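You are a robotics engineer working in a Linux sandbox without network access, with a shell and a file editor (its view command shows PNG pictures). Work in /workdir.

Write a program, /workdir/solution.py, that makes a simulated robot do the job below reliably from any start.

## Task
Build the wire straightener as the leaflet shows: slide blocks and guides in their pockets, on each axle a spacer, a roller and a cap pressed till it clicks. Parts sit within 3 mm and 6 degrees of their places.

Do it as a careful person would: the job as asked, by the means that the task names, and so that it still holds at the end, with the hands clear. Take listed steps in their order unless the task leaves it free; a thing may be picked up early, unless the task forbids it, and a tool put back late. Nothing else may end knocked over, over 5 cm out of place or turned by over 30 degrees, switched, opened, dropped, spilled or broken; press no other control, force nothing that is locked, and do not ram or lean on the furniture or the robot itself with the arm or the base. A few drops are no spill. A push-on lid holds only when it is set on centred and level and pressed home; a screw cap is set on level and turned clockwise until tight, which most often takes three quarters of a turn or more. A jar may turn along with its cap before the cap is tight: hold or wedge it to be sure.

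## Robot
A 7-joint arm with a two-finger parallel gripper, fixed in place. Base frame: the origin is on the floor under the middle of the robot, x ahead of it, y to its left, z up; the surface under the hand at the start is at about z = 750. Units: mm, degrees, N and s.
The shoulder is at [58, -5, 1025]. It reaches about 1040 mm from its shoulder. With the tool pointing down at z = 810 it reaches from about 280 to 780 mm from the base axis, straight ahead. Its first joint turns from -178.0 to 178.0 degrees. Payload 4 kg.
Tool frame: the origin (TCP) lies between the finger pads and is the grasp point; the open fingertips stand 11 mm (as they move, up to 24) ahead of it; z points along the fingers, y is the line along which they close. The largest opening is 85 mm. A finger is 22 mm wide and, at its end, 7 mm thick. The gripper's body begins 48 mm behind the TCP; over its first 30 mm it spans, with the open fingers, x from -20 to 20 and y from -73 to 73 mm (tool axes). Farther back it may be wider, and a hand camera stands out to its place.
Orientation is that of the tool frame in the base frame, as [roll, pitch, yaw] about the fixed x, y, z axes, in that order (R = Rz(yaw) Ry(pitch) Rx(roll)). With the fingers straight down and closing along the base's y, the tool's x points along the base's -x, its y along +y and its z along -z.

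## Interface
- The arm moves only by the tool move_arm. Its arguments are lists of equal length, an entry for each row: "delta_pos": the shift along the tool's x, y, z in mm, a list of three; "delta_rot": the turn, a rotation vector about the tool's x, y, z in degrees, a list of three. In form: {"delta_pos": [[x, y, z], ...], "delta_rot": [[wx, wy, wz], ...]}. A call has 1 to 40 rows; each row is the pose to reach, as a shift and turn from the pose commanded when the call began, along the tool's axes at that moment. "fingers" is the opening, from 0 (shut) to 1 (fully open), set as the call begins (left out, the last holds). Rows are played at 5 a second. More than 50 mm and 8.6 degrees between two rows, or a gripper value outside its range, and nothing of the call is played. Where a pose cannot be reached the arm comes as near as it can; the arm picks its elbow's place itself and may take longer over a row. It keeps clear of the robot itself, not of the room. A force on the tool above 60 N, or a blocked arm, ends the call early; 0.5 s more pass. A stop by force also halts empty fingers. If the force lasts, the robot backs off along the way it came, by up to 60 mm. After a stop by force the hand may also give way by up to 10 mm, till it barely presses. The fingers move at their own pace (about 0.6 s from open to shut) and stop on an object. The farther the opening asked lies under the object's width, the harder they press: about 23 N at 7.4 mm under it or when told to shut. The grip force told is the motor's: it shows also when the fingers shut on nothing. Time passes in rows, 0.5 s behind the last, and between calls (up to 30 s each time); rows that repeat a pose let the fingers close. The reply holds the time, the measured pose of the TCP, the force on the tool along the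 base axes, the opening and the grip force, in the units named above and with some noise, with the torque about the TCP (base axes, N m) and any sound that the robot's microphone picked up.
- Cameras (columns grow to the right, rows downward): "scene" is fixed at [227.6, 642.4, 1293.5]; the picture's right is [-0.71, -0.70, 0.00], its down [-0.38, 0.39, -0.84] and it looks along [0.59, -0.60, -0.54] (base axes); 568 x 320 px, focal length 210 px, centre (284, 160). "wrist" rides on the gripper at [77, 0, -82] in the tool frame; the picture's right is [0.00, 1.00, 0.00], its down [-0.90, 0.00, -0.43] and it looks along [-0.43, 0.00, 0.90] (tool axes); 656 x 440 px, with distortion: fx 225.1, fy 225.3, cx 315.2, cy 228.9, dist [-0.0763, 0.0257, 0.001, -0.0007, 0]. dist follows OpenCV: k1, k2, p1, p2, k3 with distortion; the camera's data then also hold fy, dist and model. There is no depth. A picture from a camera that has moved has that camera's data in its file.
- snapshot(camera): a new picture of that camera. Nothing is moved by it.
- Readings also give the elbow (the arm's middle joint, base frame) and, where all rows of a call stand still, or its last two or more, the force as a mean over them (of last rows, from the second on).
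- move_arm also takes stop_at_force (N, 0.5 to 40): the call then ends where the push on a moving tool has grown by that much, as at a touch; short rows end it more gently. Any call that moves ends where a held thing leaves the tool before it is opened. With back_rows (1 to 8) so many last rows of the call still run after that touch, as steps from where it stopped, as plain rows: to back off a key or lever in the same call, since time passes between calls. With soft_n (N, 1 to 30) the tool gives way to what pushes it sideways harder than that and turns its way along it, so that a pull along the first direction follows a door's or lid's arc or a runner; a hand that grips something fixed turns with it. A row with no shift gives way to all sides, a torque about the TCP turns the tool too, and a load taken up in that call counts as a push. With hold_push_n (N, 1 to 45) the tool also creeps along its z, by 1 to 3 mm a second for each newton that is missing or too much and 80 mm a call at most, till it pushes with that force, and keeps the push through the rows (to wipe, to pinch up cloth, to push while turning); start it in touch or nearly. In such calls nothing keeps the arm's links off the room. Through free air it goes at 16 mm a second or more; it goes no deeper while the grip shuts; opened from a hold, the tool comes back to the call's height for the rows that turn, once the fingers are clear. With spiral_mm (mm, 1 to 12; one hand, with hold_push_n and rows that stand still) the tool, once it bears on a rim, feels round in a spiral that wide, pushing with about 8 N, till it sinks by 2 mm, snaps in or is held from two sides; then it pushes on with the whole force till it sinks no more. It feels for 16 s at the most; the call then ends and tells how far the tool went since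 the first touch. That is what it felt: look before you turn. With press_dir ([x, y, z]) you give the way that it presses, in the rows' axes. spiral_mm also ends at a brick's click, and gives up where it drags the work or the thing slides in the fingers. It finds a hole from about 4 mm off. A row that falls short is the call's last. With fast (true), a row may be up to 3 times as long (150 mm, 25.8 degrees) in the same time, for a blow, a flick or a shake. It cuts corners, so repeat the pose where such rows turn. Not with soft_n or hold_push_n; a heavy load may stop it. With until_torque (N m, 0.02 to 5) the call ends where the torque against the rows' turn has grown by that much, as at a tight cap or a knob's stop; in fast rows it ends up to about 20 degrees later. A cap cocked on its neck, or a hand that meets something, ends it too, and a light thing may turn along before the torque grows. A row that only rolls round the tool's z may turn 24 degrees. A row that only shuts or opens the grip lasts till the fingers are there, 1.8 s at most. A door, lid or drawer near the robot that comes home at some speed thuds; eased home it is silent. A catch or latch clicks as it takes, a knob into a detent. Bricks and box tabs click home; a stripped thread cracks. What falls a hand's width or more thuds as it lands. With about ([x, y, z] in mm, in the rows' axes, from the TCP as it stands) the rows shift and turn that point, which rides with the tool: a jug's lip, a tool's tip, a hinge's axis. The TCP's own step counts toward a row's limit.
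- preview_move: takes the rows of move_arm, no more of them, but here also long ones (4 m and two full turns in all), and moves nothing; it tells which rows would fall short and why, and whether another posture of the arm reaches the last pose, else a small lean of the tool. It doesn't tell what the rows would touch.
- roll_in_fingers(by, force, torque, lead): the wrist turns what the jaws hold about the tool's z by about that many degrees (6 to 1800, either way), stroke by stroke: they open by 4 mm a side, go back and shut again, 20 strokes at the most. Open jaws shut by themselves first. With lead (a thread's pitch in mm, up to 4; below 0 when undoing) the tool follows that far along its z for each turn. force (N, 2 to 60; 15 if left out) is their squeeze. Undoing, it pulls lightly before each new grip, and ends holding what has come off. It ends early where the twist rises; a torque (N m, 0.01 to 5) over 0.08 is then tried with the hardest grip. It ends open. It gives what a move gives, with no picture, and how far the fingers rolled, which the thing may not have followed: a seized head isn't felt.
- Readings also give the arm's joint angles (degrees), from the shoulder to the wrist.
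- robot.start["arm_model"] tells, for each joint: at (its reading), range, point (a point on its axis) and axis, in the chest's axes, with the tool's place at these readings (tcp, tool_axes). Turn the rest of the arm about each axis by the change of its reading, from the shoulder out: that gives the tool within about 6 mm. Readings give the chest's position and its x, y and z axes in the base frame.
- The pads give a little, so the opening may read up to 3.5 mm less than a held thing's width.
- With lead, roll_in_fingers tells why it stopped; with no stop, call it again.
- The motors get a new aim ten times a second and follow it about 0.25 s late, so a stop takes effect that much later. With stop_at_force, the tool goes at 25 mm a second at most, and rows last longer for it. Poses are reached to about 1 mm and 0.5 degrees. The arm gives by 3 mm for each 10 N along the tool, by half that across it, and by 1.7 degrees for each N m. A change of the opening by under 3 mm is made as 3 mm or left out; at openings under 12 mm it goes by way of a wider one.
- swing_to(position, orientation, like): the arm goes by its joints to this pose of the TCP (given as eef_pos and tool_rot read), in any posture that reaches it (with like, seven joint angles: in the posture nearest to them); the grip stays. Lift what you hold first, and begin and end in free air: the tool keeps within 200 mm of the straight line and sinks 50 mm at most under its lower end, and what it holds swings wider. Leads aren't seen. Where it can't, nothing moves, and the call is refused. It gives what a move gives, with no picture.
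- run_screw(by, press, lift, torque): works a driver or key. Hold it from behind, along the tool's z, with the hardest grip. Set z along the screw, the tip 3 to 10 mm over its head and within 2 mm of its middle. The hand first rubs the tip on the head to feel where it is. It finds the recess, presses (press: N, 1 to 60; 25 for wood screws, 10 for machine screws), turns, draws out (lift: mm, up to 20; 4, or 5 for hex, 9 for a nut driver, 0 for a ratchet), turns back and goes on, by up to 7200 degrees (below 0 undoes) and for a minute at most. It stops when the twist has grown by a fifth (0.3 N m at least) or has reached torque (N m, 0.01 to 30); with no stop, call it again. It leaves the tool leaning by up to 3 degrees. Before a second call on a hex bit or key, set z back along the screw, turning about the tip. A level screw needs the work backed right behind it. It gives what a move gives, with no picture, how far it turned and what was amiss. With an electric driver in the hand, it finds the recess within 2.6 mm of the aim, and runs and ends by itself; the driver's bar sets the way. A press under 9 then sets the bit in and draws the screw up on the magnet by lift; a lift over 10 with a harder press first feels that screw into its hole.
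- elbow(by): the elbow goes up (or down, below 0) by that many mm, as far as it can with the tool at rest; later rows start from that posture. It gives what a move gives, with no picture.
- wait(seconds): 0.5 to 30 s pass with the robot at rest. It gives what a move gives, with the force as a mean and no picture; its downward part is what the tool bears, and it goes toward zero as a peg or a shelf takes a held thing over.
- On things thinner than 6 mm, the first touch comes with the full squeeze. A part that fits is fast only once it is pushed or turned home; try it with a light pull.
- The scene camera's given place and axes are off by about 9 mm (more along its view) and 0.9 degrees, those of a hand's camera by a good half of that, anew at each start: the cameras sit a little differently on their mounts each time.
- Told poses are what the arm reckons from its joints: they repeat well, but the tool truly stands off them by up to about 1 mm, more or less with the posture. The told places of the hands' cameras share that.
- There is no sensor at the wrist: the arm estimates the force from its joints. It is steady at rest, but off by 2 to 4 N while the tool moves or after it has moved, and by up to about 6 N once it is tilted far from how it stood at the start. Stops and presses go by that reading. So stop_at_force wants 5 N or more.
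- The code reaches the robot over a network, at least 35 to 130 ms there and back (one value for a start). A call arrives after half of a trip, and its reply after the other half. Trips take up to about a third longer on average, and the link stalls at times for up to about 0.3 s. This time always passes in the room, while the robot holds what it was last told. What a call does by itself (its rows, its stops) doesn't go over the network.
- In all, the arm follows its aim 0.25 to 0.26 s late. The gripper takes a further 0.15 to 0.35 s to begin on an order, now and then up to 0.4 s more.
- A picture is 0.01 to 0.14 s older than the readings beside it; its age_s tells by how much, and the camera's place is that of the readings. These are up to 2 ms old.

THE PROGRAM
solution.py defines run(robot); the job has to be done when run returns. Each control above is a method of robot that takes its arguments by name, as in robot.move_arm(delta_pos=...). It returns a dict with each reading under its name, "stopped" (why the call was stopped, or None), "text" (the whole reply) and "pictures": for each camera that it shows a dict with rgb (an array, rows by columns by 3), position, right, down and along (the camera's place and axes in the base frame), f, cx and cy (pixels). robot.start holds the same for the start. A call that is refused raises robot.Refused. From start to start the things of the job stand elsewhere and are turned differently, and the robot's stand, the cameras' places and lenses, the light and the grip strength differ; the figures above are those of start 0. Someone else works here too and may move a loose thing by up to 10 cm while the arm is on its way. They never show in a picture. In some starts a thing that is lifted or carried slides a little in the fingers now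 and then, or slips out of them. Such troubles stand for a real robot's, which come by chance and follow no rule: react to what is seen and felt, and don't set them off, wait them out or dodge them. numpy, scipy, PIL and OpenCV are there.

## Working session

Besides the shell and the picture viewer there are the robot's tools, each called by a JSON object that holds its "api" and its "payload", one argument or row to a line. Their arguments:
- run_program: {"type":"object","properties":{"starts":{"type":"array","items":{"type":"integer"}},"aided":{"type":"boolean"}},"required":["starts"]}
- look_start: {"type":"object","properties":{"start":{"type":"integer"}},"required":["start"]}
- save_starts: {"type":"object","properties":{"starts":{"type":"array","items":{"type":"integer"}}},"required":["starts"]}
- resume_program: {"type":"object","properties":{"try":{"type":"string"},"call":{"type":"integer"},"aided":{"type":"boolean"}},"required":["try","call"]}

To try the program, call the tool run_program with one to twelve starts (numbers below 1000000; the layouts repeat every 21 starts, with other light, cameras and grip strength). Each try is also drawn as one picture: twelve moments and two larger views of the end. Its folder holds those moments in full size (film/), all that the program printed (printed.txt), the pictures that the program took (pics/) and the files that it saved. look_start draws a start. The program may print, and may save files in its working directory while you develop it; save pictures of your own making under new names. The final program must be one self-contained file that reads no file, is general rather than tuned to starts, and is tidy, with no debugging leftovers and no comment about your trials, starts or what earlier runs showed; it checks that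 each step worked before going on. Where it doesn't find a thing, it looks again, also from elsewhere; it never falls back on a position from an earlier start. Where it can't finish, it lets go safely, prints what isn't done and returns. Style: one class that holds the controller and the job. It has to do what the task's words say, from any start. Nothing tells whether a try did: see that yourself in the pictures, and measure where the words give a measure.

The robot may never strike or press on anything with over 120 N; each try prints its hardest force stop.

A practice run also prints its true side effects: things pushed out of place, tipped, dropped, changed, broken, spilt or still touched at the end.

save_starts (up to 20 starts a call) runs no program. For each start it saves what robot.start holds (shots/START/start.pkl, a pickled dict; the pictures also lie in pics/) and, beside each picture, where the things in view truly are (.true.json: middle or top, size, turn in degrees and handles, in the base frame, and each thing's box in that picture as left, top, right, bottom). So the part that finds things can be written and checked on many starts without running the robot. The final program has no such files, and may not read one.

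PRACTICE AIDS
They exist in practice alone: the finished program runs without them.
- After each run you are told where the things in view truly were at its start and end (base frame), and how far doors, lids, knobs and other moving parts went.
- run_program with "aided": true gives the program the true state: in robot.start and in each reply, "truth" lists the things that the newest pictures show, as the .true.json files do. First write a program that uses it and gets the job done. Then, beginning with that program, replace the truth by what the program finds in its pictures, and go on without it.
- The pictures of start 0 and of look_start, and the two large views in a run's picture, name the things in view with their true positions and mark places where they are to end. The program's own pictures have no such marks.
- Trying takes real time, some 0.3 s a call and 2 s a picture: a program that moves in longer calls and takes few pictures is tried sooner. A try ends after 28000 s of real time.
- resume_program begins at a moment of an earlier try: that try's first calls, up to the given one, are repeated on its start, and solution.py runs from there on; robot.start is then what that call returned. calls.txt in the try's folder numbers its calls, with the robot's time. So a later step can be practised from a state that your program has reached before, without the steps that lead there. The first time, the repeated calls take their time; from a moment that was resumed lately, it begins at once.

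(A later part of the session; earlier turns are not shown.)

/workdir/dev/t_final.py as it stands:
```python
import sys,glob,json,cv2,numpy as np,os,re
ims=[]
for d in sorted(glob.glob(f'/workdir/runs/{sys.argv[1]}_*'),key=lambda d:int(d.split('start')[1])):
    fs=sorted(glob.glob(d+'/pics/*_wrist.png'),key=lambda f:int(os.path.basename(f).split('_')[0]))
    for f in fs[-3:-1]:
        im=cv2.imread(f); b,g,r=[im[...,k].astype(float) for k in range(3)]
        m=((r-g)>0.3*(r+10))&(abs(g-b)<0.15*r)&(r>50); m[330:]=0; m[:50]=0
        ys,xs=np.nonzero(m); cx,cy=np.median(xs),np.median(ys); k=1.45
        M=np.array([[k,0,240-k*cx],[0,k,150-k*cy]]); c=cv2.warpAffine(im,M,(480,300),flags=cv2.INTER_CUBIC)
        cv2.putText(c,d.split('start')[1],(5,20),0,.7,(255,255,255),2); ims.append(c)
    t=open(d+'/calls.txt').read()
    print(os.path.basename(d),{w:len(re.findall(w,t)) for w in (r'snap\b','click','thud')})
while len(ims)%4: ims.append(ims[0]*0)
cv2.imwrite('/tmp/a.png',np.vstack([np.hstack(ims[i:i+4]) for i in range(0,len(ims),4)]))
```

{"api": "run_program", "payload": {
  "starts": [7011,7012,7013,7014,7015,7016,7017,7018,7019,7020,7021,7022]
}}

```text
start 7011: the program ran to its end; ended at 927 s after 525 calls; force stops 0; side effects: none; picture: runs/034_start7011/film.png
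truly, at the start (base frame, mm): blue slide block middle [560.0, 177.0, 786.0], turned -26.0 degrees; blue slide block middle [551.0, 234.0, 786.0], turned 162.0 degrees; yellow wire guide middle [672.0, 103.0, 784.0], turned -170.0 degrees; yellow wire guide middle [667.0, -43.0, 784.0], turned -83.0 degrees; grooved steel roller middle [786.0, 554.0, 768.0], turned -96.0 degrees; brass spacer middle [627.0, 10.0, 767.0], turned -91.0 degrees; grooved steel roller middle [590.0, 409.0, 768.0], turned -1.0 degrees; brass spacer middle [500.0, 344.0, 767.0], turned -68.0 degrees; grooved steel roller middle [571.0, 536.0, 768.0], turned -68.0 degrees; brass spacer middle [502.0, 200.0, 767.0], turned -177.0 degrees; grooved steel roller middle [500.0, 244.0, 768.0], turned 93.0 degrees; brass spacer middle [525.0, 13.0, 767.0], turned 180.0 degrees; grooved steel roller middle [537.0, 619.0, 763.0], turned -107.0 degrees; red axle cap middle [513.0, -84.0, 756.0], turned -15.0 degrees; red axle cap middle [664.0, -134.0, 756.0], turned 62.0 degrees; red axle cap middle [520.0, 58.0, 768.0], turned -96.0 degrees
truly, at the end (base frame, mm): blue slide block middle [721.0, 248.0, 800.0], turned -90.0 degrees; blue slide block middle [721.0, 314.0, 800.0], turned 90.0 degrees; yellow wire guide middle [735.0, 168.0, 798.0], turned -90.0 degrees; yellow wire guide middle [736.0, 392.0, 798.0], turned -90.0 degrees; grooved steel roller middle [750.0, 346.0, 810.0], turned -13.0 degrees; grooved steel roller middle [750.0, 280.0, 810.0], turned -126.0 degrees; grooved steel roller middle [722.0, 248.0, 810.0], turned 112.0 degrees; grooved steel roller middle [721.0, 314.0, 810.0], turned 172.0 degrees; red axle cap middle [721.0, 314.0, 823.0], turned 111.0 degrees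; red axle cap middle [750.0, 280.0, 823.0], turned -32.0 degrees; red axle cap middle [721.0, 248.0, 823.0], turned 71.0 degrees; red axle cap middle [750.0, 346.0, 823.0], turned 15.0 degrees; straightener bed middle [736.0, 280.0, 793.0], turned -90.0 degrees; straightener kit board middle [635.0, 280.0, 759.0], turned -90.0 degrees; straightener leaflet middle [971.0, 434.0, 883.0], turned -90.0 degrees
setback: a swing was cut short: the held thing left the tool; the commanded pose is now the measured one
setback: the roller slipped in the fingers, or out of them
the straightener is built

start 7012: the program ran to its end; ended at 903 s after 524 calls; force stops 0; side effects: none; picture: runs/034_start7012/film.png
truly, at the start (base frame, mm): blue slide block middle [638.0, 383.0, 786.0], turned -8.0 degrees; blue slide block middle [530.0, 177.0, 786.0], turned 76.0 degrees; yellow wire guide middle [503.0, 248.0, 784.0], turned -172.0 degrees; yellow wire guide middle [493.0, -89.0, 784.0], turned -133.0 degrees; brass spacer middle [547.0, -74.0, 767.0], turned 148.0 degrees; grooved steel roller middle [639.0, 229.0, 768.0], turned -100.0 degrees; brass spacer middle [676.0, -117.0, 767.0], turned 162.0 degrees; grooved steel roller middle [782.0, 315.0, 768.0], turned -81.0 degrees; brass spacer middle [530.0, 92.0, 767.0], turned 54.0 degrees; grooved steel roller middle [454.0, 224.0, 765.0], turned 15.0 degrees; brass spacer middle [688.0, -224.0, 755.0], turned 99.0 degrees; grooved steel roller middle [770.0, 522.0, 756.0], turned 131.0 degrees; brass spacer middle [648.0, -48.0, 767.0], turned 37.0 degrees; grooved steel roller middle [709.0, 313.0, 768.0], turned -170.0 degrees; red axle cap middle [772.0, -108.0, 768.0], turned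 -177.0 degrees; red axle cap middle [606.0, -190.0, 768.0], turned -6.0 degrees
truly, at the end (base frame, mm): blue slide block middle [721.0, 97.0, 800.0], turned -90.0 degrees; blue slide block middle [721.0, 163.0, 800.0], turned 90.0 degrees; yellow wire guide middle [735.0, 18.0, 798.0], turned 90.0 degrees; yellow wire guide middle [735.0, 242.0, 798.0], turned -90.0 degrees; grooved steel roller middle [750.0, 196.0, 810.0], turned -93.0 degrees; grooved steel roller middle [750.0, 64.0, 810.0], turned -106.0 degrees; grooved steel roller middle [721.0, 97.0, 810.0], turned -77.0 degrees; grooved steel roller middle [722.0, 164.0, 810.0], turned -88.0 degrees; grooved steel roller middle [750.0, 130.0, 810.0], turned 175.0 degrees; red axle cap middle [721.0, 163.0, 823.0], turned -108.0 degrees; red axle cap middle [750.0, 130.0, 823.0], turned 42.0 degrees; red axle cap middle [750.0, 196.0, 823.0], turned -160.0 degrees; red axle cap middle [721.0, 97.0, 823.0], turned -115.0 degrees; red axle cap middle [750.0, 64.0, 823.0], turned -151.0 degrees; straightener bed middle [735.0, 130.0, 793.0], turned -90.0 degrees; straightener kit board middle [635.0, 130.0, 759.0], turned -90.0 degrees
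setback: the cap isn't where it was
the straightener is built

start 7013: the program ran to its end; ended at 842 s after 487 calls; force stops 0; side effects: none; picture: runs/034_start7013/film.png
truly, at the start (base frame, mm): blue slide block middle [587.0, 252.0, 786.0], turned 24.0 degrees; blue slide block middle [797.0, 546.0, 774.0], turned -97.0 degrees; yellow wire guide middle [503.0, 39.0, 784.0], turned -176.0 degrees; yellow wire guide middle [580.0, -171.0, 772.0], turned -26.0 degrees; brass spacer middle [532.0, 161.0, 767.0], turned -41.0 degrees; grooved steel roller middle [557.0, 360.0, 768.0], turned -103.0 degrees; brass spacer middle [618.0, 47.0, 767.0], turned -175.0 degrees; grooved steel roller middle [568.0, 302.0, 768.0], turned 90.0 degrees; brass spacer middle [729.0, -144.0, 767.0], turned 111.0 degrees; grooved steel roller middle [604.0, 538.0, 756.0], turned 13.0 degrees; brass spacer middle [512.0, 82.0, 767.0], turned -52.0 degrees; grooved steel roller middle [506.0, 466.0, 768.0], turned 15.0 degrees; brass spacer middle [657.0, -237.0, 755.0], turned 127.0 degrees; grooved steel roller middle [465.0, 245.0, 768.0], turned -32.0 degrees; red axle cap middle [487.0, -134.0, 768.0], turned 34.0 degrees; red axle cap middle [631.0, -178.0, 756.0], turned -30.0 degrees
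truly, at the end (base frame, mm): blue slide block middle [721.0, 214.0, 800.0], turned -90.0 degrees; blue slide block middle [721.0, 148.0, 800.0], turned -90.0 degrees; yellow wire guide middle [736.0, 293.0, 798.0], turned 90.0 degrees; yellow wire guide middle [736.0, 68.0, 798.0], turned -90.0 degrees; grooved steel roller middle [750.0, 114.0, 810.0], turned -113.0 degrees; grooved steel roller middle [751.0, 180.0, 810.0], turned 57.0 degrees; grooved steel roller middle [722.0, 148.0, 810.0], turned 19.0 degrees; grooved steel roller middle [722.0, 214.0, 810.0], turned 33.0 degrees; grooved steel roller middle [750.0, 246.0, 810.0], turned -16.0 degrees; red axle cap middle [750.0, 180.0, 823.0], turned 23.0 degrees; red axle cap middle [721.0, 148.0, 823.0], turned 25.0 degrees; red axle cap middle [721.0, 214.0, 823.0], turned -5.0 degrees; red axle cap middle [750.0, 246.0, 823.0], turned 5.0 degrees; red axle cap middle [750.0, 114.0, 823.0], turned 19.0 degrees; straightener bed middle [736.0, 180.0, 793.0], turned -90.0 degrees; straightener kit board middle [635.0, 180.0, 759.0], turned -90.0 degrees
setback: the grip on the spacer is wrong
the straightener is built

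start 7014: the program ran to its end; ended at 780 s after 449 calls; force stops 0; side effects: none; picture: runs/034_start7014/film.png
truly, at the start (base frame, mm): blue slide block middle [741.0, 508.0, 786.0], turned 60.0 degrees; blue slide block middle [635.0, 300.0, 786.0], turned 128.0 degrees; yellow wire guide middle [503.0, 368.0, 784.0], turned -139.0 degrees; yellow wire guide middle [514.0, 210.0, 784.0], turned -145.0 degrees; brass spacer middle [594.0, 95.0, 767.0], turned -166.0 degrees; grooved steel roller middle [483.0, 421.0, 768.0], turned -8.0 degrees; brass spacer middle [366.0, -24.0, 755.0], turned -26.0 degrees; grooved steel roller middle [533.0, 292.0, 768.0], turned 81.0 degrees; brass spacer middle [723.0, -146.0, 755.0], turned 30.0 degrees; grooved steel roller middle [599.0, 582.0, 756.0], turned -97.0 degrees; brass spacer middle [469.0, 35.0, 767.0], turned 105.0 degrees; grooved steel roller middle [571.0, 342.0, 768.0], turned -103.0 degrees; brass spacer middle [630.0, 92.0, 767.0], turned 10.0 degrees; grooved steel roller middle [509.0, 548.0, 768.0], turned -178.0 degrees; red axle cap middle [508.0, 106.0, 768.0], turned 92.0 degrees; red axle cap middle [606.0, -84.0, 768.0], turned -53.0 degrees
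truly, at the end (base frame, mm): blue slide block middle [721.0, 197.0, 800.0], turned -90.0 degrees; blue slide block middle [721.0, 263.0, 800.0], turned 90.0 degrees; yellow wire guide middle [736.0, 342.0, 798.0], turned -90.0 degrees; yellow wire guide middle [735.0, 118.0, 798.0], turned -90.0 degrees; grooved steel roller middle [750.0, 296.0, 810.0], turned -57.0 degrees; grooved steel roller middle [750.0, 230.0, 810.0], turned 65.0 degrees; grooved steel roller middle [721.0, 197.0, 810.0], turned -85.0 degrees; grooved steel roller middle [722.0, 263.0, 810.0], turned -52.0 degrees; grooved steel roller middle [750.0, 164.0, 810.0], turned 118.0 degrees; red axle cap middle [750.0, 296.0, 823.0], turned 54.0 degrees; red axle cap middle [750.0, 164.0, 823.0], turned -50.0 degrees; red axle cap middle [721.0, 197.0, 823.0], turned -173.0 degrees; red axle cap middle [721.0, 263.0, 823.0], turned -29.0 degrees; red axle cap middle [750.0, 230.0, 823.0], turned -85.0 degrees; straightener bed middle [735.0, 230.0, 793.0], turned -90.0 degrees; straightener kit board middle [635.0, 230.0, 759.0], turned -90.0 degrees
the straightener is built

start 7015: the program ran to its end; ended at 896 s after 509 calls; force stops 0; side effects: none; picture: runs/034_start7015/film.png
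truly, at the start (base frame, mm): blue slide block middle [518.0, 168.0, 786.0], turned 146.0 degrees; blue slide block middle [581.0, 574.0, 774.0], turned -91.0 degrees; yellow wire guide middle [522.0, 246.0, 784.0], turned 82.0 degrees; yellow wire guide middle [581.0, 418.0, 784.0], turned -42.0 degrees; brass spacer middle [700.0, -77.0, 767.0], turned -175.0 degrees; grooved steel roller middle [819.0, 597.0, 756.0], turned 180.0 degrees; brass spacer middle [646.0, -141.0, 755.0], turned 91.0 degrees; grooved steel roller middle [628.0, 335.0, 768.0], turned -112.0 degrees; brass spacer middle [529.0, -10.0, 767.0], turned -61.0 degrees; grooved steel roller middle [481.0, 455.0, 768.0], turned 148.0 degrees; brass spacer middle [626.0, -110.0, 759.0], turned 180.0 degrees; grooved steel roller middle [703.0, 494.0, 768.0], turned 58.0 degrees; brass spacer middle [488.0, -4.0, 767.0], turned 175.0 degrees; grooved steel roller middle [772.0, 408.0, 768.0], turned 153.0 degrees; red axle cap middle [710.0, -168.0, 756.0], turned 109.0 degrees; red axle cap middle [563.0, 25.0, 768.0], turned 72.0 degrees
truly, at the end (base frame, mm): blue slide block middle [721.0, 263.0, 800.0], turned 90.0 degrees; blue slide block middle [721.0, 198.0, 800.0], turned -90.0 degrees; yellow wire guide middle [736.0, 342.0, 798.0], turned 90.0 degrees; yellow wire guide middle [736.0, 119.0, 798.0], turned -90.0 degrees; grooved steel roller middle [722.0, 198.0, 810.0], turned -18.0 degrees; grooved steel roller middle [750.0, 230.0, 810.0], turned -139.0 degrees; grooved steel roller middle [750.0, 296.0, 810.0], turned 107.0 degrees; grooved steel roller middle [750.0, 164.0, 810.0], turned 33.0 degrees; grooved steel roller middle [722.0, 263.0, 810.0], turned -158.0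 degrees; red axle cap middle [750.0, 164.0, 823.0], turned 144.0 degrees; red axle cap middle [750.0, 296.0, 823.0], turned 63.0 degrees; red axle cap middle [750.0, 230.0, 823.0], turned 133.0 degrees; red axle cap middle [721.0, 198.0, 823.0], turned 84.0 degrees; red axle cap middle [721.0, 263.0, 823.0], turned -85.0 degrees; straightener bed middle [735.0, 230.0, 793.0], turned -90.0 degrees; straightener kit board middle [635.0, 230.0, 759.0], turned -90.0 degrees
the straightener is built

start 7016: the program ran to its end; ended at 923 s after 508 calls; force stops 0; side effects: none; picture: runs/034_start7016/film.png
truly, at the start (base frame, mm): blue slide block middle [553.0, 351.0, 786.0], turned 95.0 degrees; blue slide block middle [547.0, 114.0, 786.0], turned 171.0 degrees; yellow wire guide middle [592.0, -162.0, 761.0], turned 88.0 degrees; yellow wire guide middle [651.0, 272.0, 784.0], turned 125.0 degrees; grooved steel roller middle [550.0, 420.0, 768.0], turned 124.0 degrees; brass spacer middle [461.0, 13.0, 767.0], turned 96.0 degrees; grooved steel roller middle [762.0, 372.0, 768.0], turned -113.0 degrees; grooved steel roller middle [548.0, 491.0, 768.0], turned 104.0 degrees; grooved steel roller middle [472.0, 233.0, 768.0], turned -110.0 degrees; brass spacer middle [501.0, -96.0, 767.0], turned 15.0 degrees; grooved steel roller middle [492.0, 377.0, 768.0], turned 86.0 degrees; red axle cap middle [623.0, -237.0, 756.0], turned -74.0 degrees; red axle cap middle [605.0, 275.0, 768.0], turned 1.0 degrees; red axle cap middle [481.0, 124.0, 768.0], turned -49.0 degrees; red axle cap middle [613.0, -110.0, 768.0], turned 162.0 degrees
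truly, at the end (base frame, mm): blue slide block middle [721.0, 214.0, 800.0], turned 90.0 degrees; blue slide block middle [721.0, 147.0, 800.0], turned 90.0 degrees; yellow wire guide middle [735.0, 69.0, 798.0], turned 90.0 degrees; yellow wire guide middle [736.0, 292.0, 798.0], turned 89.0 degrees; grooved steel roller middle [722.0, 214.0, 810.0], turned -167.0 degrees; grooved steel roller middle [721.0, 148.0, 810.0], turned -65.0 degrees; grooved steel roller middle [750.0, 114.0, 810.0], turned 54.0 degrees; grooved steel roller middle [751.0, 246.0, 810.0], turned -85.0 degrees; grooved steel roller middle [750.0, 180.0, 810.0], turned 35.0 degrees; red axle cap middle [721.0, 214.0, 823.0], turned -3.0 degrees; red axle cap middle [721.0, 147.0, 823.0], turned -60.0 degrees; red axle cap middle [750.0, 114.0, 823.0], turned 2.0 degrees; red axle cap middle [750.0, 180.0, 823.0], turned -85.0 degrees; red axle cap middle [750.0, 246.0, 823.0], turned -165.0 degrees; straightener bed middle [736.0, 180.0, 793.0], turned -90.0 degrees; straightener kit board middle [635.0, 180.0, 759.0], turned -90.0 degrees
the straightener is built

start 7017: the program ran to its end; ended at 1017 s after 580 calls; force stops 0; side effects: none; picture: runs/034_start7017/film.png
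truly, at the start (base frame, mm): blue slide block middle [788.0, 430.0, 774.0], turned -97.0 degrees; blue slide block middle [470.0, 301.0, 786.0], turned -28.0 degrees; yellow wire guide middle [666.0, 240.0, 784.0], turned 77.0 degrees; yellow wire guide middle [628.0, -197.0, 784.0], turned -154.0 degrees; brass spacer middle [731.0, -233.0, 767.0], turned 122.0 degrees; grooved steel roller middle [570.0, 219.0, 768.0], turned -89.0 degrees; brass spacer middle [580.0, -125.0, 767.0], turned -69.0 degrees; grooved steel roller middle [517.0, 222.0, 768.0], turned 41.0 degrees; brass spacer middle [476.0, -2.0, 767.0], turned 170.0 degrees; grooved steel roller middle [708.0, 334.0, 768.0], turned -52.0 degrees; brass spacer middle [674.0, -82.0, 767.0], turned 16.0 degrees; grooved steel roller middle [533.0, 60.0, 768.0], turned 88.0 degrees; brass spacer middle [606.0, -306.0, 755.0], turned -5.0 degrees; grooved steel roller middle [608.0, 152.0, 768.0], turned -165.0 degrees; red axle cap middle [493.0, -194.0, 768.0], turned -23.0 degrees; red axle cap middle [825.0, -70.0, 756.0], turned -142.0 degrees
truly, at the end (base frame, mm): blue slide block middle [721.0, 47.0, 800.0], turned 90.0 degrees; blue slide block middle [721.0, 113.0, 800.0], turned -90.0 degrees; yellow wire guide middle [736.0, -32.0, 798.0], turned 90.0 degrees; yellow wire guide middle [735.0, 192.0, 798.0], turned -90.0 degrees; grooved steel roller middle [750.0, 14.0, 810.0], turned -175.0 degrees; grooved steel roller middle [750.0, 146.0, 810.0], turned -3.0 degrees; grooved steel roller middle [721.0, 47.0, 810.0], turned 14.0 degrees; grooved steel roller middle [750.0, 80.0, 810.0], turned 55.0 degrees; grooved steel roller middle [720.0, 113.0, 810.0], turned -44.0 degrees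; red axle cap middle [749.0, 146.0, 823.0], turned 58.0 degrees; red axle cap middle [721.0, 47.0, 823.0], turned -19.0 degrees; red axle cap middle [721.0, 113.0, 823.0], turned 2.0 degrees; red axle cap middle [750.0, 14.0, 823.0], turned 162.0 degrees; red axle cap middle [749.0, 80.0, 823.0], turned 128.0 degrees; straightener bed middle [735.0, 80.0, 793.0], turned -90.0 degrees; straightener kit board middle [635.0, 80.0, 759.0], turned -90.0 degrees
setback: the grip on the spacer is wrong
setback: the roller can't be made out in the fingers
setback: the guide won't go in
setback: the guide slipped in the fingers, or out of them
the straightener is built

start 7018: the program ran to its end; ended at 1004 s after 565 calls; force stops 0; side effects: none; picture: runs/034_start7018/film.png
truly, at the start (base frame, mm): blue slide block middle [535.0, 319.0, 786.0], turned 4.0 degrees; blue slide block middle [482.0, 299.0, 786.0], turned 44.0 degrees; yellow wire guide middle [561.0, -176.0, 784.0], turned 54.0 degrees; yellow wire guide middle [682.0, -249.0, 772.0], turned 115.0 degrees; brass spacer middle [542.0, -55.0, 767.0], turned 67.0 degrees; grooved steel roller middle [620.0, 217.0, 768.0], turned 34.0 degrees; brass spacer middle [713.0, -38.0, 767.0], turned 98.0 degrees; grooved steel roller middle [653.0, 432.0, 768.0], turned 103.0 degrees; brass spacer middle [520.0, 85.0, 767.0], turned -153.0 degrees; grooved steel roller middle [597.0, 433.0, 768.0], turned 168.0 degrees; brass spacer middle [570.0, 105.0, 767.0], turned 105.0 degrees; grooved steel roller middle [662.0, 366.0, 768.0], turned -4.0 degrees; grooved steel roller middle [527.0, 133.0, 768.0], turned 103.0 degrees; red axle cap middle [729.0, -128.0, 768.0], turned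 -132.0 degrees; red axle cap middle [607.0, -275.0, 756.0], turned 109.0 degrees; red axle cap middle [486.0, 34.0, 768.0], turned -31.0 degrees
truly, at the end (base frame, mm): blue slide block middle [721.0, 97.0, 800.0], turned -90.0 degrees; blue slide block middle [721.0, 163.0, 800.0], turned 90.0 degrees; yellow wire guide middle [736.0, 18.0, 798.0], turned 90.0 degrees; yellow wire guide middle [735.0, 242.0, 798.0], turned 90.0 degrees; grooved steel roller middle [750.0, 130.0, 810.0], turned 12.0 degrees; grooved steel roller middle [721.0, 164.0, 810.0], turned 153.0 degrees; grooved steel roller middle [721.0, 98.0, 810.0], turned -126.0 degrees; grooved steel roller middle [750.0, 64.0, 810.0], turned -47.0 degrees; grooved steel roller middle [750.0, 196.0, 810.0], turned 73.0 degrees; red axle cap middle [750.0, 64.0, 823.0], turned -83.0 degrees; red axle cap middle [721.0, 97.0, 823.0], turned 175.0 degrees; red axle cap middle [750.0, 196.0, 823.0], turned 24.0 degrees; red axle cap middle [721.0, 163.0, 823.0], turned 140.0 degrees; red axle cap middle [750.0, 130.0, 823.0], turned -155.0 degrees; straightener bed middle [735.0, 130.0, 793.0], turned -90.0 degrees; straightener kit board middle [635.0, 130.0, 759.0], turned -90.0 degrees
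setback: the spacer slipped in the fingers, or out of them
setback: a swing was cut short: the held thing left the tool; the commanded pose is now the measured one
setback: a swing was cut short: the held thing left the tool; the commanded pose is now the measured one
the straightener is built

start 7019: the program ran to its end; ended at 899 s after 516 calls; force stops 0; side effects: none; picture: runs/034_start7019/film.png
truly, at the start (base frame, mm): blue slide block middle [775.0, 448.0, 763.0], turned -97.0 degrees; blue slide block middle [702.0, 396.0, 786.0], turned -76.0 degrees; yellow wire guide middle [602.0, 140.0, 784.0], turned 127.0 degrees; yellow wire guide middle [529.0, -212.0, 784.0], turned 140.0 degrees; brass spacer middle [589.0, 13.0, 767.0], turned 65.0 degrees; grooved steel roller middle [477.0, 270.0, 768.0], turned -170.0 degrees; brass spacer middle [515.0, -49.0, 767.0], turned 163.0 degrees; grooved steel roller middle [790.0, 319.0, 768.0], turned -90.0 degrees; brass spacer middle [612.0, -73.0, 767.0], turned 17.0 degrees; grooved steel roller middle [549.0, 229.0, 768.0], turned 8.0 degrees; brass spacer middle [470.0, -92.0, 767.0], turned -105.0 degrees; grooved steel roller middle [605.0, 210.0, 768.0], turned -65.0 degrees; brass spacer middle [733.0, -87.0, 767.0], turned 78.0 degrees; grooved steel roller middle [464.0, 217.0, 768.0], turned 125.0 degrees; red axle cap middle [571.0, -81.0, 768.0], turned 9.0 degrees; red axle cap middle [515.0, 55.0, 768.0], turned 121.0 degrees
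truly, at the end (base frame, mm): blue slide block middle [721.0, 47.0, 800.0], turned 91.0 degrees; blue slide block middle [721.0, 113.0, 800.0], turned -90.0 degrees; yellow wire guide middle [735.0, -32.0, 798.0], turned 90.0 degrees; yellow wire guide middle [735.0, 192.0, 798.0], turned 90.0 degrees; grooved steel roller middle [750.0, 14.0, 810.0], turned 88.0 degrees; grooved steel roller middle [721.0, 48.0, 810.0], turned -30.0 degrees; grooved steel roller middle [750.0, 80.0, 810.0], turned 4.0 degrees; grooved steel roller middle [721.0, 114.0, 810.0], turned -5.0 degrees; grooved steel roller middle [750.0, 146.0, 810.0], turned 85.0 degrees; red axle cap middle [721.0, 47.0, 823.0], turned 10.0 degrees; red axle cap middle [750.0, 80.0, 823.0], turned 149.0 degrees; red axle cap middle [721.0, 113.0, 823.0], turned -157.0 degrees; red axle cap middle [750.0, 146.0, 823.0], turned -96.0 degrees; red axle cap middle [750.0, 14.0, 823.0], turned 153.0 degrees; straightener bed middle [735.0, 80.0, 793.0], turned -90.0 degrees; straightener kit board middle [635.0, 80.0, 759.0], turned -90.0 degrees
setback: a swing was cut short: the held thing left the tool; the commanded pose is now the measured one
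setback: a swing was cut short: the held thing left the tool; the commanded pose is now the measured one
the straightener is built

start 7020: the program ran to its end; ended at 989 s after 525 calls; force stops 0; side effects: none; picture: runs/034_start7020/film.png
truly, at the start (base frame, mm): blue slide block middle [618.0, 232.0, 786.0], turned 59.0 degrees; blue slide block middle [549.0, 363.0, 786.0], turned -170.0 degrees; yellow wire guide middle [771.0, -23.0, 784.0], turned -62.0 degrees; yellow wire guide middle [611.0, 277.0, 784.0], turned 144.0 degrees; brass spacer middle [580.0, 170.0, 767.0], turned 124.0 degrees; grooved steel roller middle [665.0, 374.0, 768.0], turned -12.0 degrees; brass spacer middle [748.0, 32.0, 767.0], turned 134.0 degrees; grooved steel roller middle [711.0, 576.0, 762.0], turned -144.0 degrees; brass spacer middle [576.0, -13.0, 767.0], turned 62.0 degrees; grooved steel roller middle [537.0, 436.0, 768.0], turned -40.0 degrees; brass spacer middle [737.0, -154.0, 755.0], turned 59.0 degrees; grooved steel roller middle [569.0, 532.0, 768.0], turned 1.0 degrees; brass spacer middle [544.0, 110.0, 767.0], turned 178.0 degrees; grooved steel roller middle [723.0, 419.0, 768.0], turned -147.0 degrees; red axle cap middle [501.0, 273.0, 758.0], turned 93.0 degrees; red axle cap middle [610.0, 61.0, 768.0], turned 24.0 degrees
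truly, at the end (base frame, mm): blue slide block middle [772.0, 264.0, 800.0], turned -90.0 degrees; blue slide block middle [772.0, 197.0, 800.0], turned 90.0 degrees; yellow wire guide middle [786.0, 342.0, 798.0], turned -90.0 degrees; yellow wire guide middle [786.0, 118.0, 798.0], turned 90.0 degrees; grooved steel roller middle [800.0, 230.0, 810.0], turned -38.0 degrees; grooved steel roller middle [772.0, 197.0, 810.0], turned -45.0 degrees; grooved steel roller middle [800.0, 296.0, 810.0], turned -69.0 degrees; grooved steel roller middle [772.0, 264.0, 810.0], turned 20.0 degrees; grooved steel roller middle [800.0, 164.0, 810.0], turned -163.0 degrees; red axle cap middle [772.0, 197.0, 823.0], turned -164.0 degrees; red axle cap middle [800.0, 296.0, 823.0], turned 68.0 degrees; red axle cap middle [800.0, 164.0, 823.0], turned -64.0 degrees; red axle cap middle [800.0, 230.0, 823.0], turned 14.0 degrees; red axle cap middle [772.0, 264.0, 823.0], turned -26.0 degrees; straightener bed middle [786.0, 230.0, 793.0], turned -90.0 degrees; straightener kit board middle [685.0, 230.0, 759.0], turned -90.0 degrees
setback: the grip on the spacer is wrong
the straightener is built

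start 7021: the program ran to its end; ended at 917 s after 510 calls; force stops 0; side effects: none; picture: runs/034_start7021/film.png
truly, at the start (base frame, mm): blue slide block middle [550.0, 347.0, 786.0], turned -71.0 degrees; blue slide block middle [538.0, 202.0, 786.0], turned -24.0 degrees; yellow wire guide middle [498.0, 80.0, 784.0], turned -174.0 degrees; yellow wire guide middle [691.0, -267.0, 772.0], turned -4.0 degrees; brass spacer middle [482.0, -130.0, 767.0], turned -140.0 degrees; grooved steel roller middle [645.0, 225.0, 768.0], turned 177.0 degrees; brass spacer middle [730.0, -260.0, 759.0], turned 176.0 degrees; grooved steel roller middle [653.0, 297.0, 768.0], turned 39.0 degrees; brass spacer middle [604.0, -292.0, 755.0], turned 156.0 degrees; grooved steel roller middle [468.0, 147.0, 768.0], turned -38.0 degrees; brass spacer middle [819.0, -26.0, 759.0], turned 79.0 degrees; grooved steel roller middle [571.0, 267.0, 768.0], turned 11.0 degrees; brass spacer middle [547.0, 24.0, 767.0], turned 132.0 degrees; grooved steel roller middle [570.0, 147.0, 768.0], turned 180.0 degrees; red axle cap middle [605.0, -70.0, 768.0], turned -56.0 degrees; red axle cap middle [462.0, -2.0, 768.0], turned 127.0 degrees
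truly, at the end (base frame, mm): blue slide block middle [721.0, 47.0, 800.0], turned -90.0 degrees; blue slide block middle [721.0, 113.0, 800.0], turned -90.0 degrees; yellow wire guide middle [735.0, 192.0, 798.0], turned 90.0 degrees; yellow wire guide middle [735.0, -32.0, 798.0], turned 90.0 degrees; grooved steel roller middle [749.0, 14.0, 810.0], turned 121.0 degrees; grooved steel roller middle [721.0, 46.0, 810.0], turned 102.0 degrees; grooved steel roller middle [750.0, 146.0, 810.0], turned -82.0 degrees; grooved steel roller middle [750.0, 80.0, 810.0], turned -23.0 degrees; grooved steel roller middle [721.0, 113.0, 810.0], turned -79.0 degrees; red axle cap middle [750.0, 14.0, 823.0], turned -54.0 degrees; red axle cap middle [750.0, 146.0, 823.0], turned 90.0 degrees; red axle cap middle [750.0, 80.0, 823.0], turned 72.0 degrees; red axle cap middle [721.0, 113.0, 823.0], turned -146.0 degrees; red axle cap middle [721.0, 47.0, 823.0], turned -94.0 degrees; straightener bed middle [735.0, 80.0, 793.0], turned -90.0 degrees; straightener kit board middle [635.0, 80.0, 759.0], turned -90.0 degrees
setback: the fingers met something over the spacer
the straightener is built

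start 7022: the program ran to its end; ended at 784 s after 465 calls; force stops 0; side effects: none; picture: runs/034_start7022/film.png
truly, at the start (base frame, mm): blue slide block middle [677.0, 298.0, 786.0], turned 141.0 degrees; blue slide block middle [522.0, 223.0, 786.0], turned 66.0 degrees; yellow wire guide middle [461.0, -64.0, 784.0], turned 5.0 degrees; yellow wire guide middle [735.0, -208.0, 784.0], turned 169.0 degrees; brass spacer middle [534.0, -136.0, 767.0], turned -24.0 degrees; grooved steel roller middle [791.0, 455.0, 756.0], turned 166.0 degrees; brass spacer middle [533.0, -227.0, 767.0], turned -132.0 degrees; grooved steel roller middle [522.0, 171.0, 768.0], turned -63.0 degrees; brass spacer middle [467.0, 84.0, 767.0], turned -161.0 degrees; grooved steel roller middle [627.0, 431.0, 756.0], turned 21.0 degrees; brass spacer middle [539.0, -58.0, 767.0], turned -143.0 degrees; grooved steel roller middle [553.0, 418.0, 764.0], turned 103.0 degrees; brass spacer middle [743.0, -118.0, 767.0], turned 90.0 degrees; grooved steel roller middle [488.0, 370.0, 768.0], turned 93.0 degrees; red axle cap middle [534.0, 75.0, 768.0], turned -119.0 degrees; red axle cap middle [532.0, -14.0, 768.0], turned -15.0 degrees
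truly, at the end (base frame, mm): blue slide block middle [721.0, 47.0, 800.0], turned 90.0 degrees; blue slide block middle [721.0, 113.0, 800.0], turned 90.0 degrees; yellow wire guide middle [736.0, 192.0, 798.0], turned 90.0 degrees; yellow wire guide middle [736.0, -32.0, 798.0], turned -90.0 degrees; grooved steel roller middle [721.0, 113.0, 810.0], turned -169.0 degrees; grooved steel roller middle [750.0, 146.0, 810.0], turned -40.0 degrees; grooved steel roller middle [750.0, 14.0, 810.0], turned -43.0 degrees; grooved steel roller middle [721.0, 47.0, 810.0], turned -112.0 degrees; grooved steel roller middle [750.0, 80.0, 810.0], turned 49.0 degrees; red axle cap middle [750.0, 80.0, 823.0], turned -153.0 degrees; red axle cap middle [750.0, 146.0, 823.0], turned 27.0 degrees; red axle cap middle [721.0, 113.0, 823.0], turned 120.0 degrees; red axle cap middle [721.0, 47.0, 823.0], turned 143.0 degrees; red axle cap middle [750.0, 14.0, 823.0], turned 173.0 degrees; straightener bed middle [735.0, 80.0, 793.0], turned -90.0 degrees; straightener kit board middle [635.0, 80.0, 759.0], turned -90.0 degrees
the straightener is built
```

```bash
cd /workdir/dev; sed -i 's/k=1.45/k=1.15/' t_final.py; python t_final.py 034 >/dev/null
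```

```text
(no output)
```

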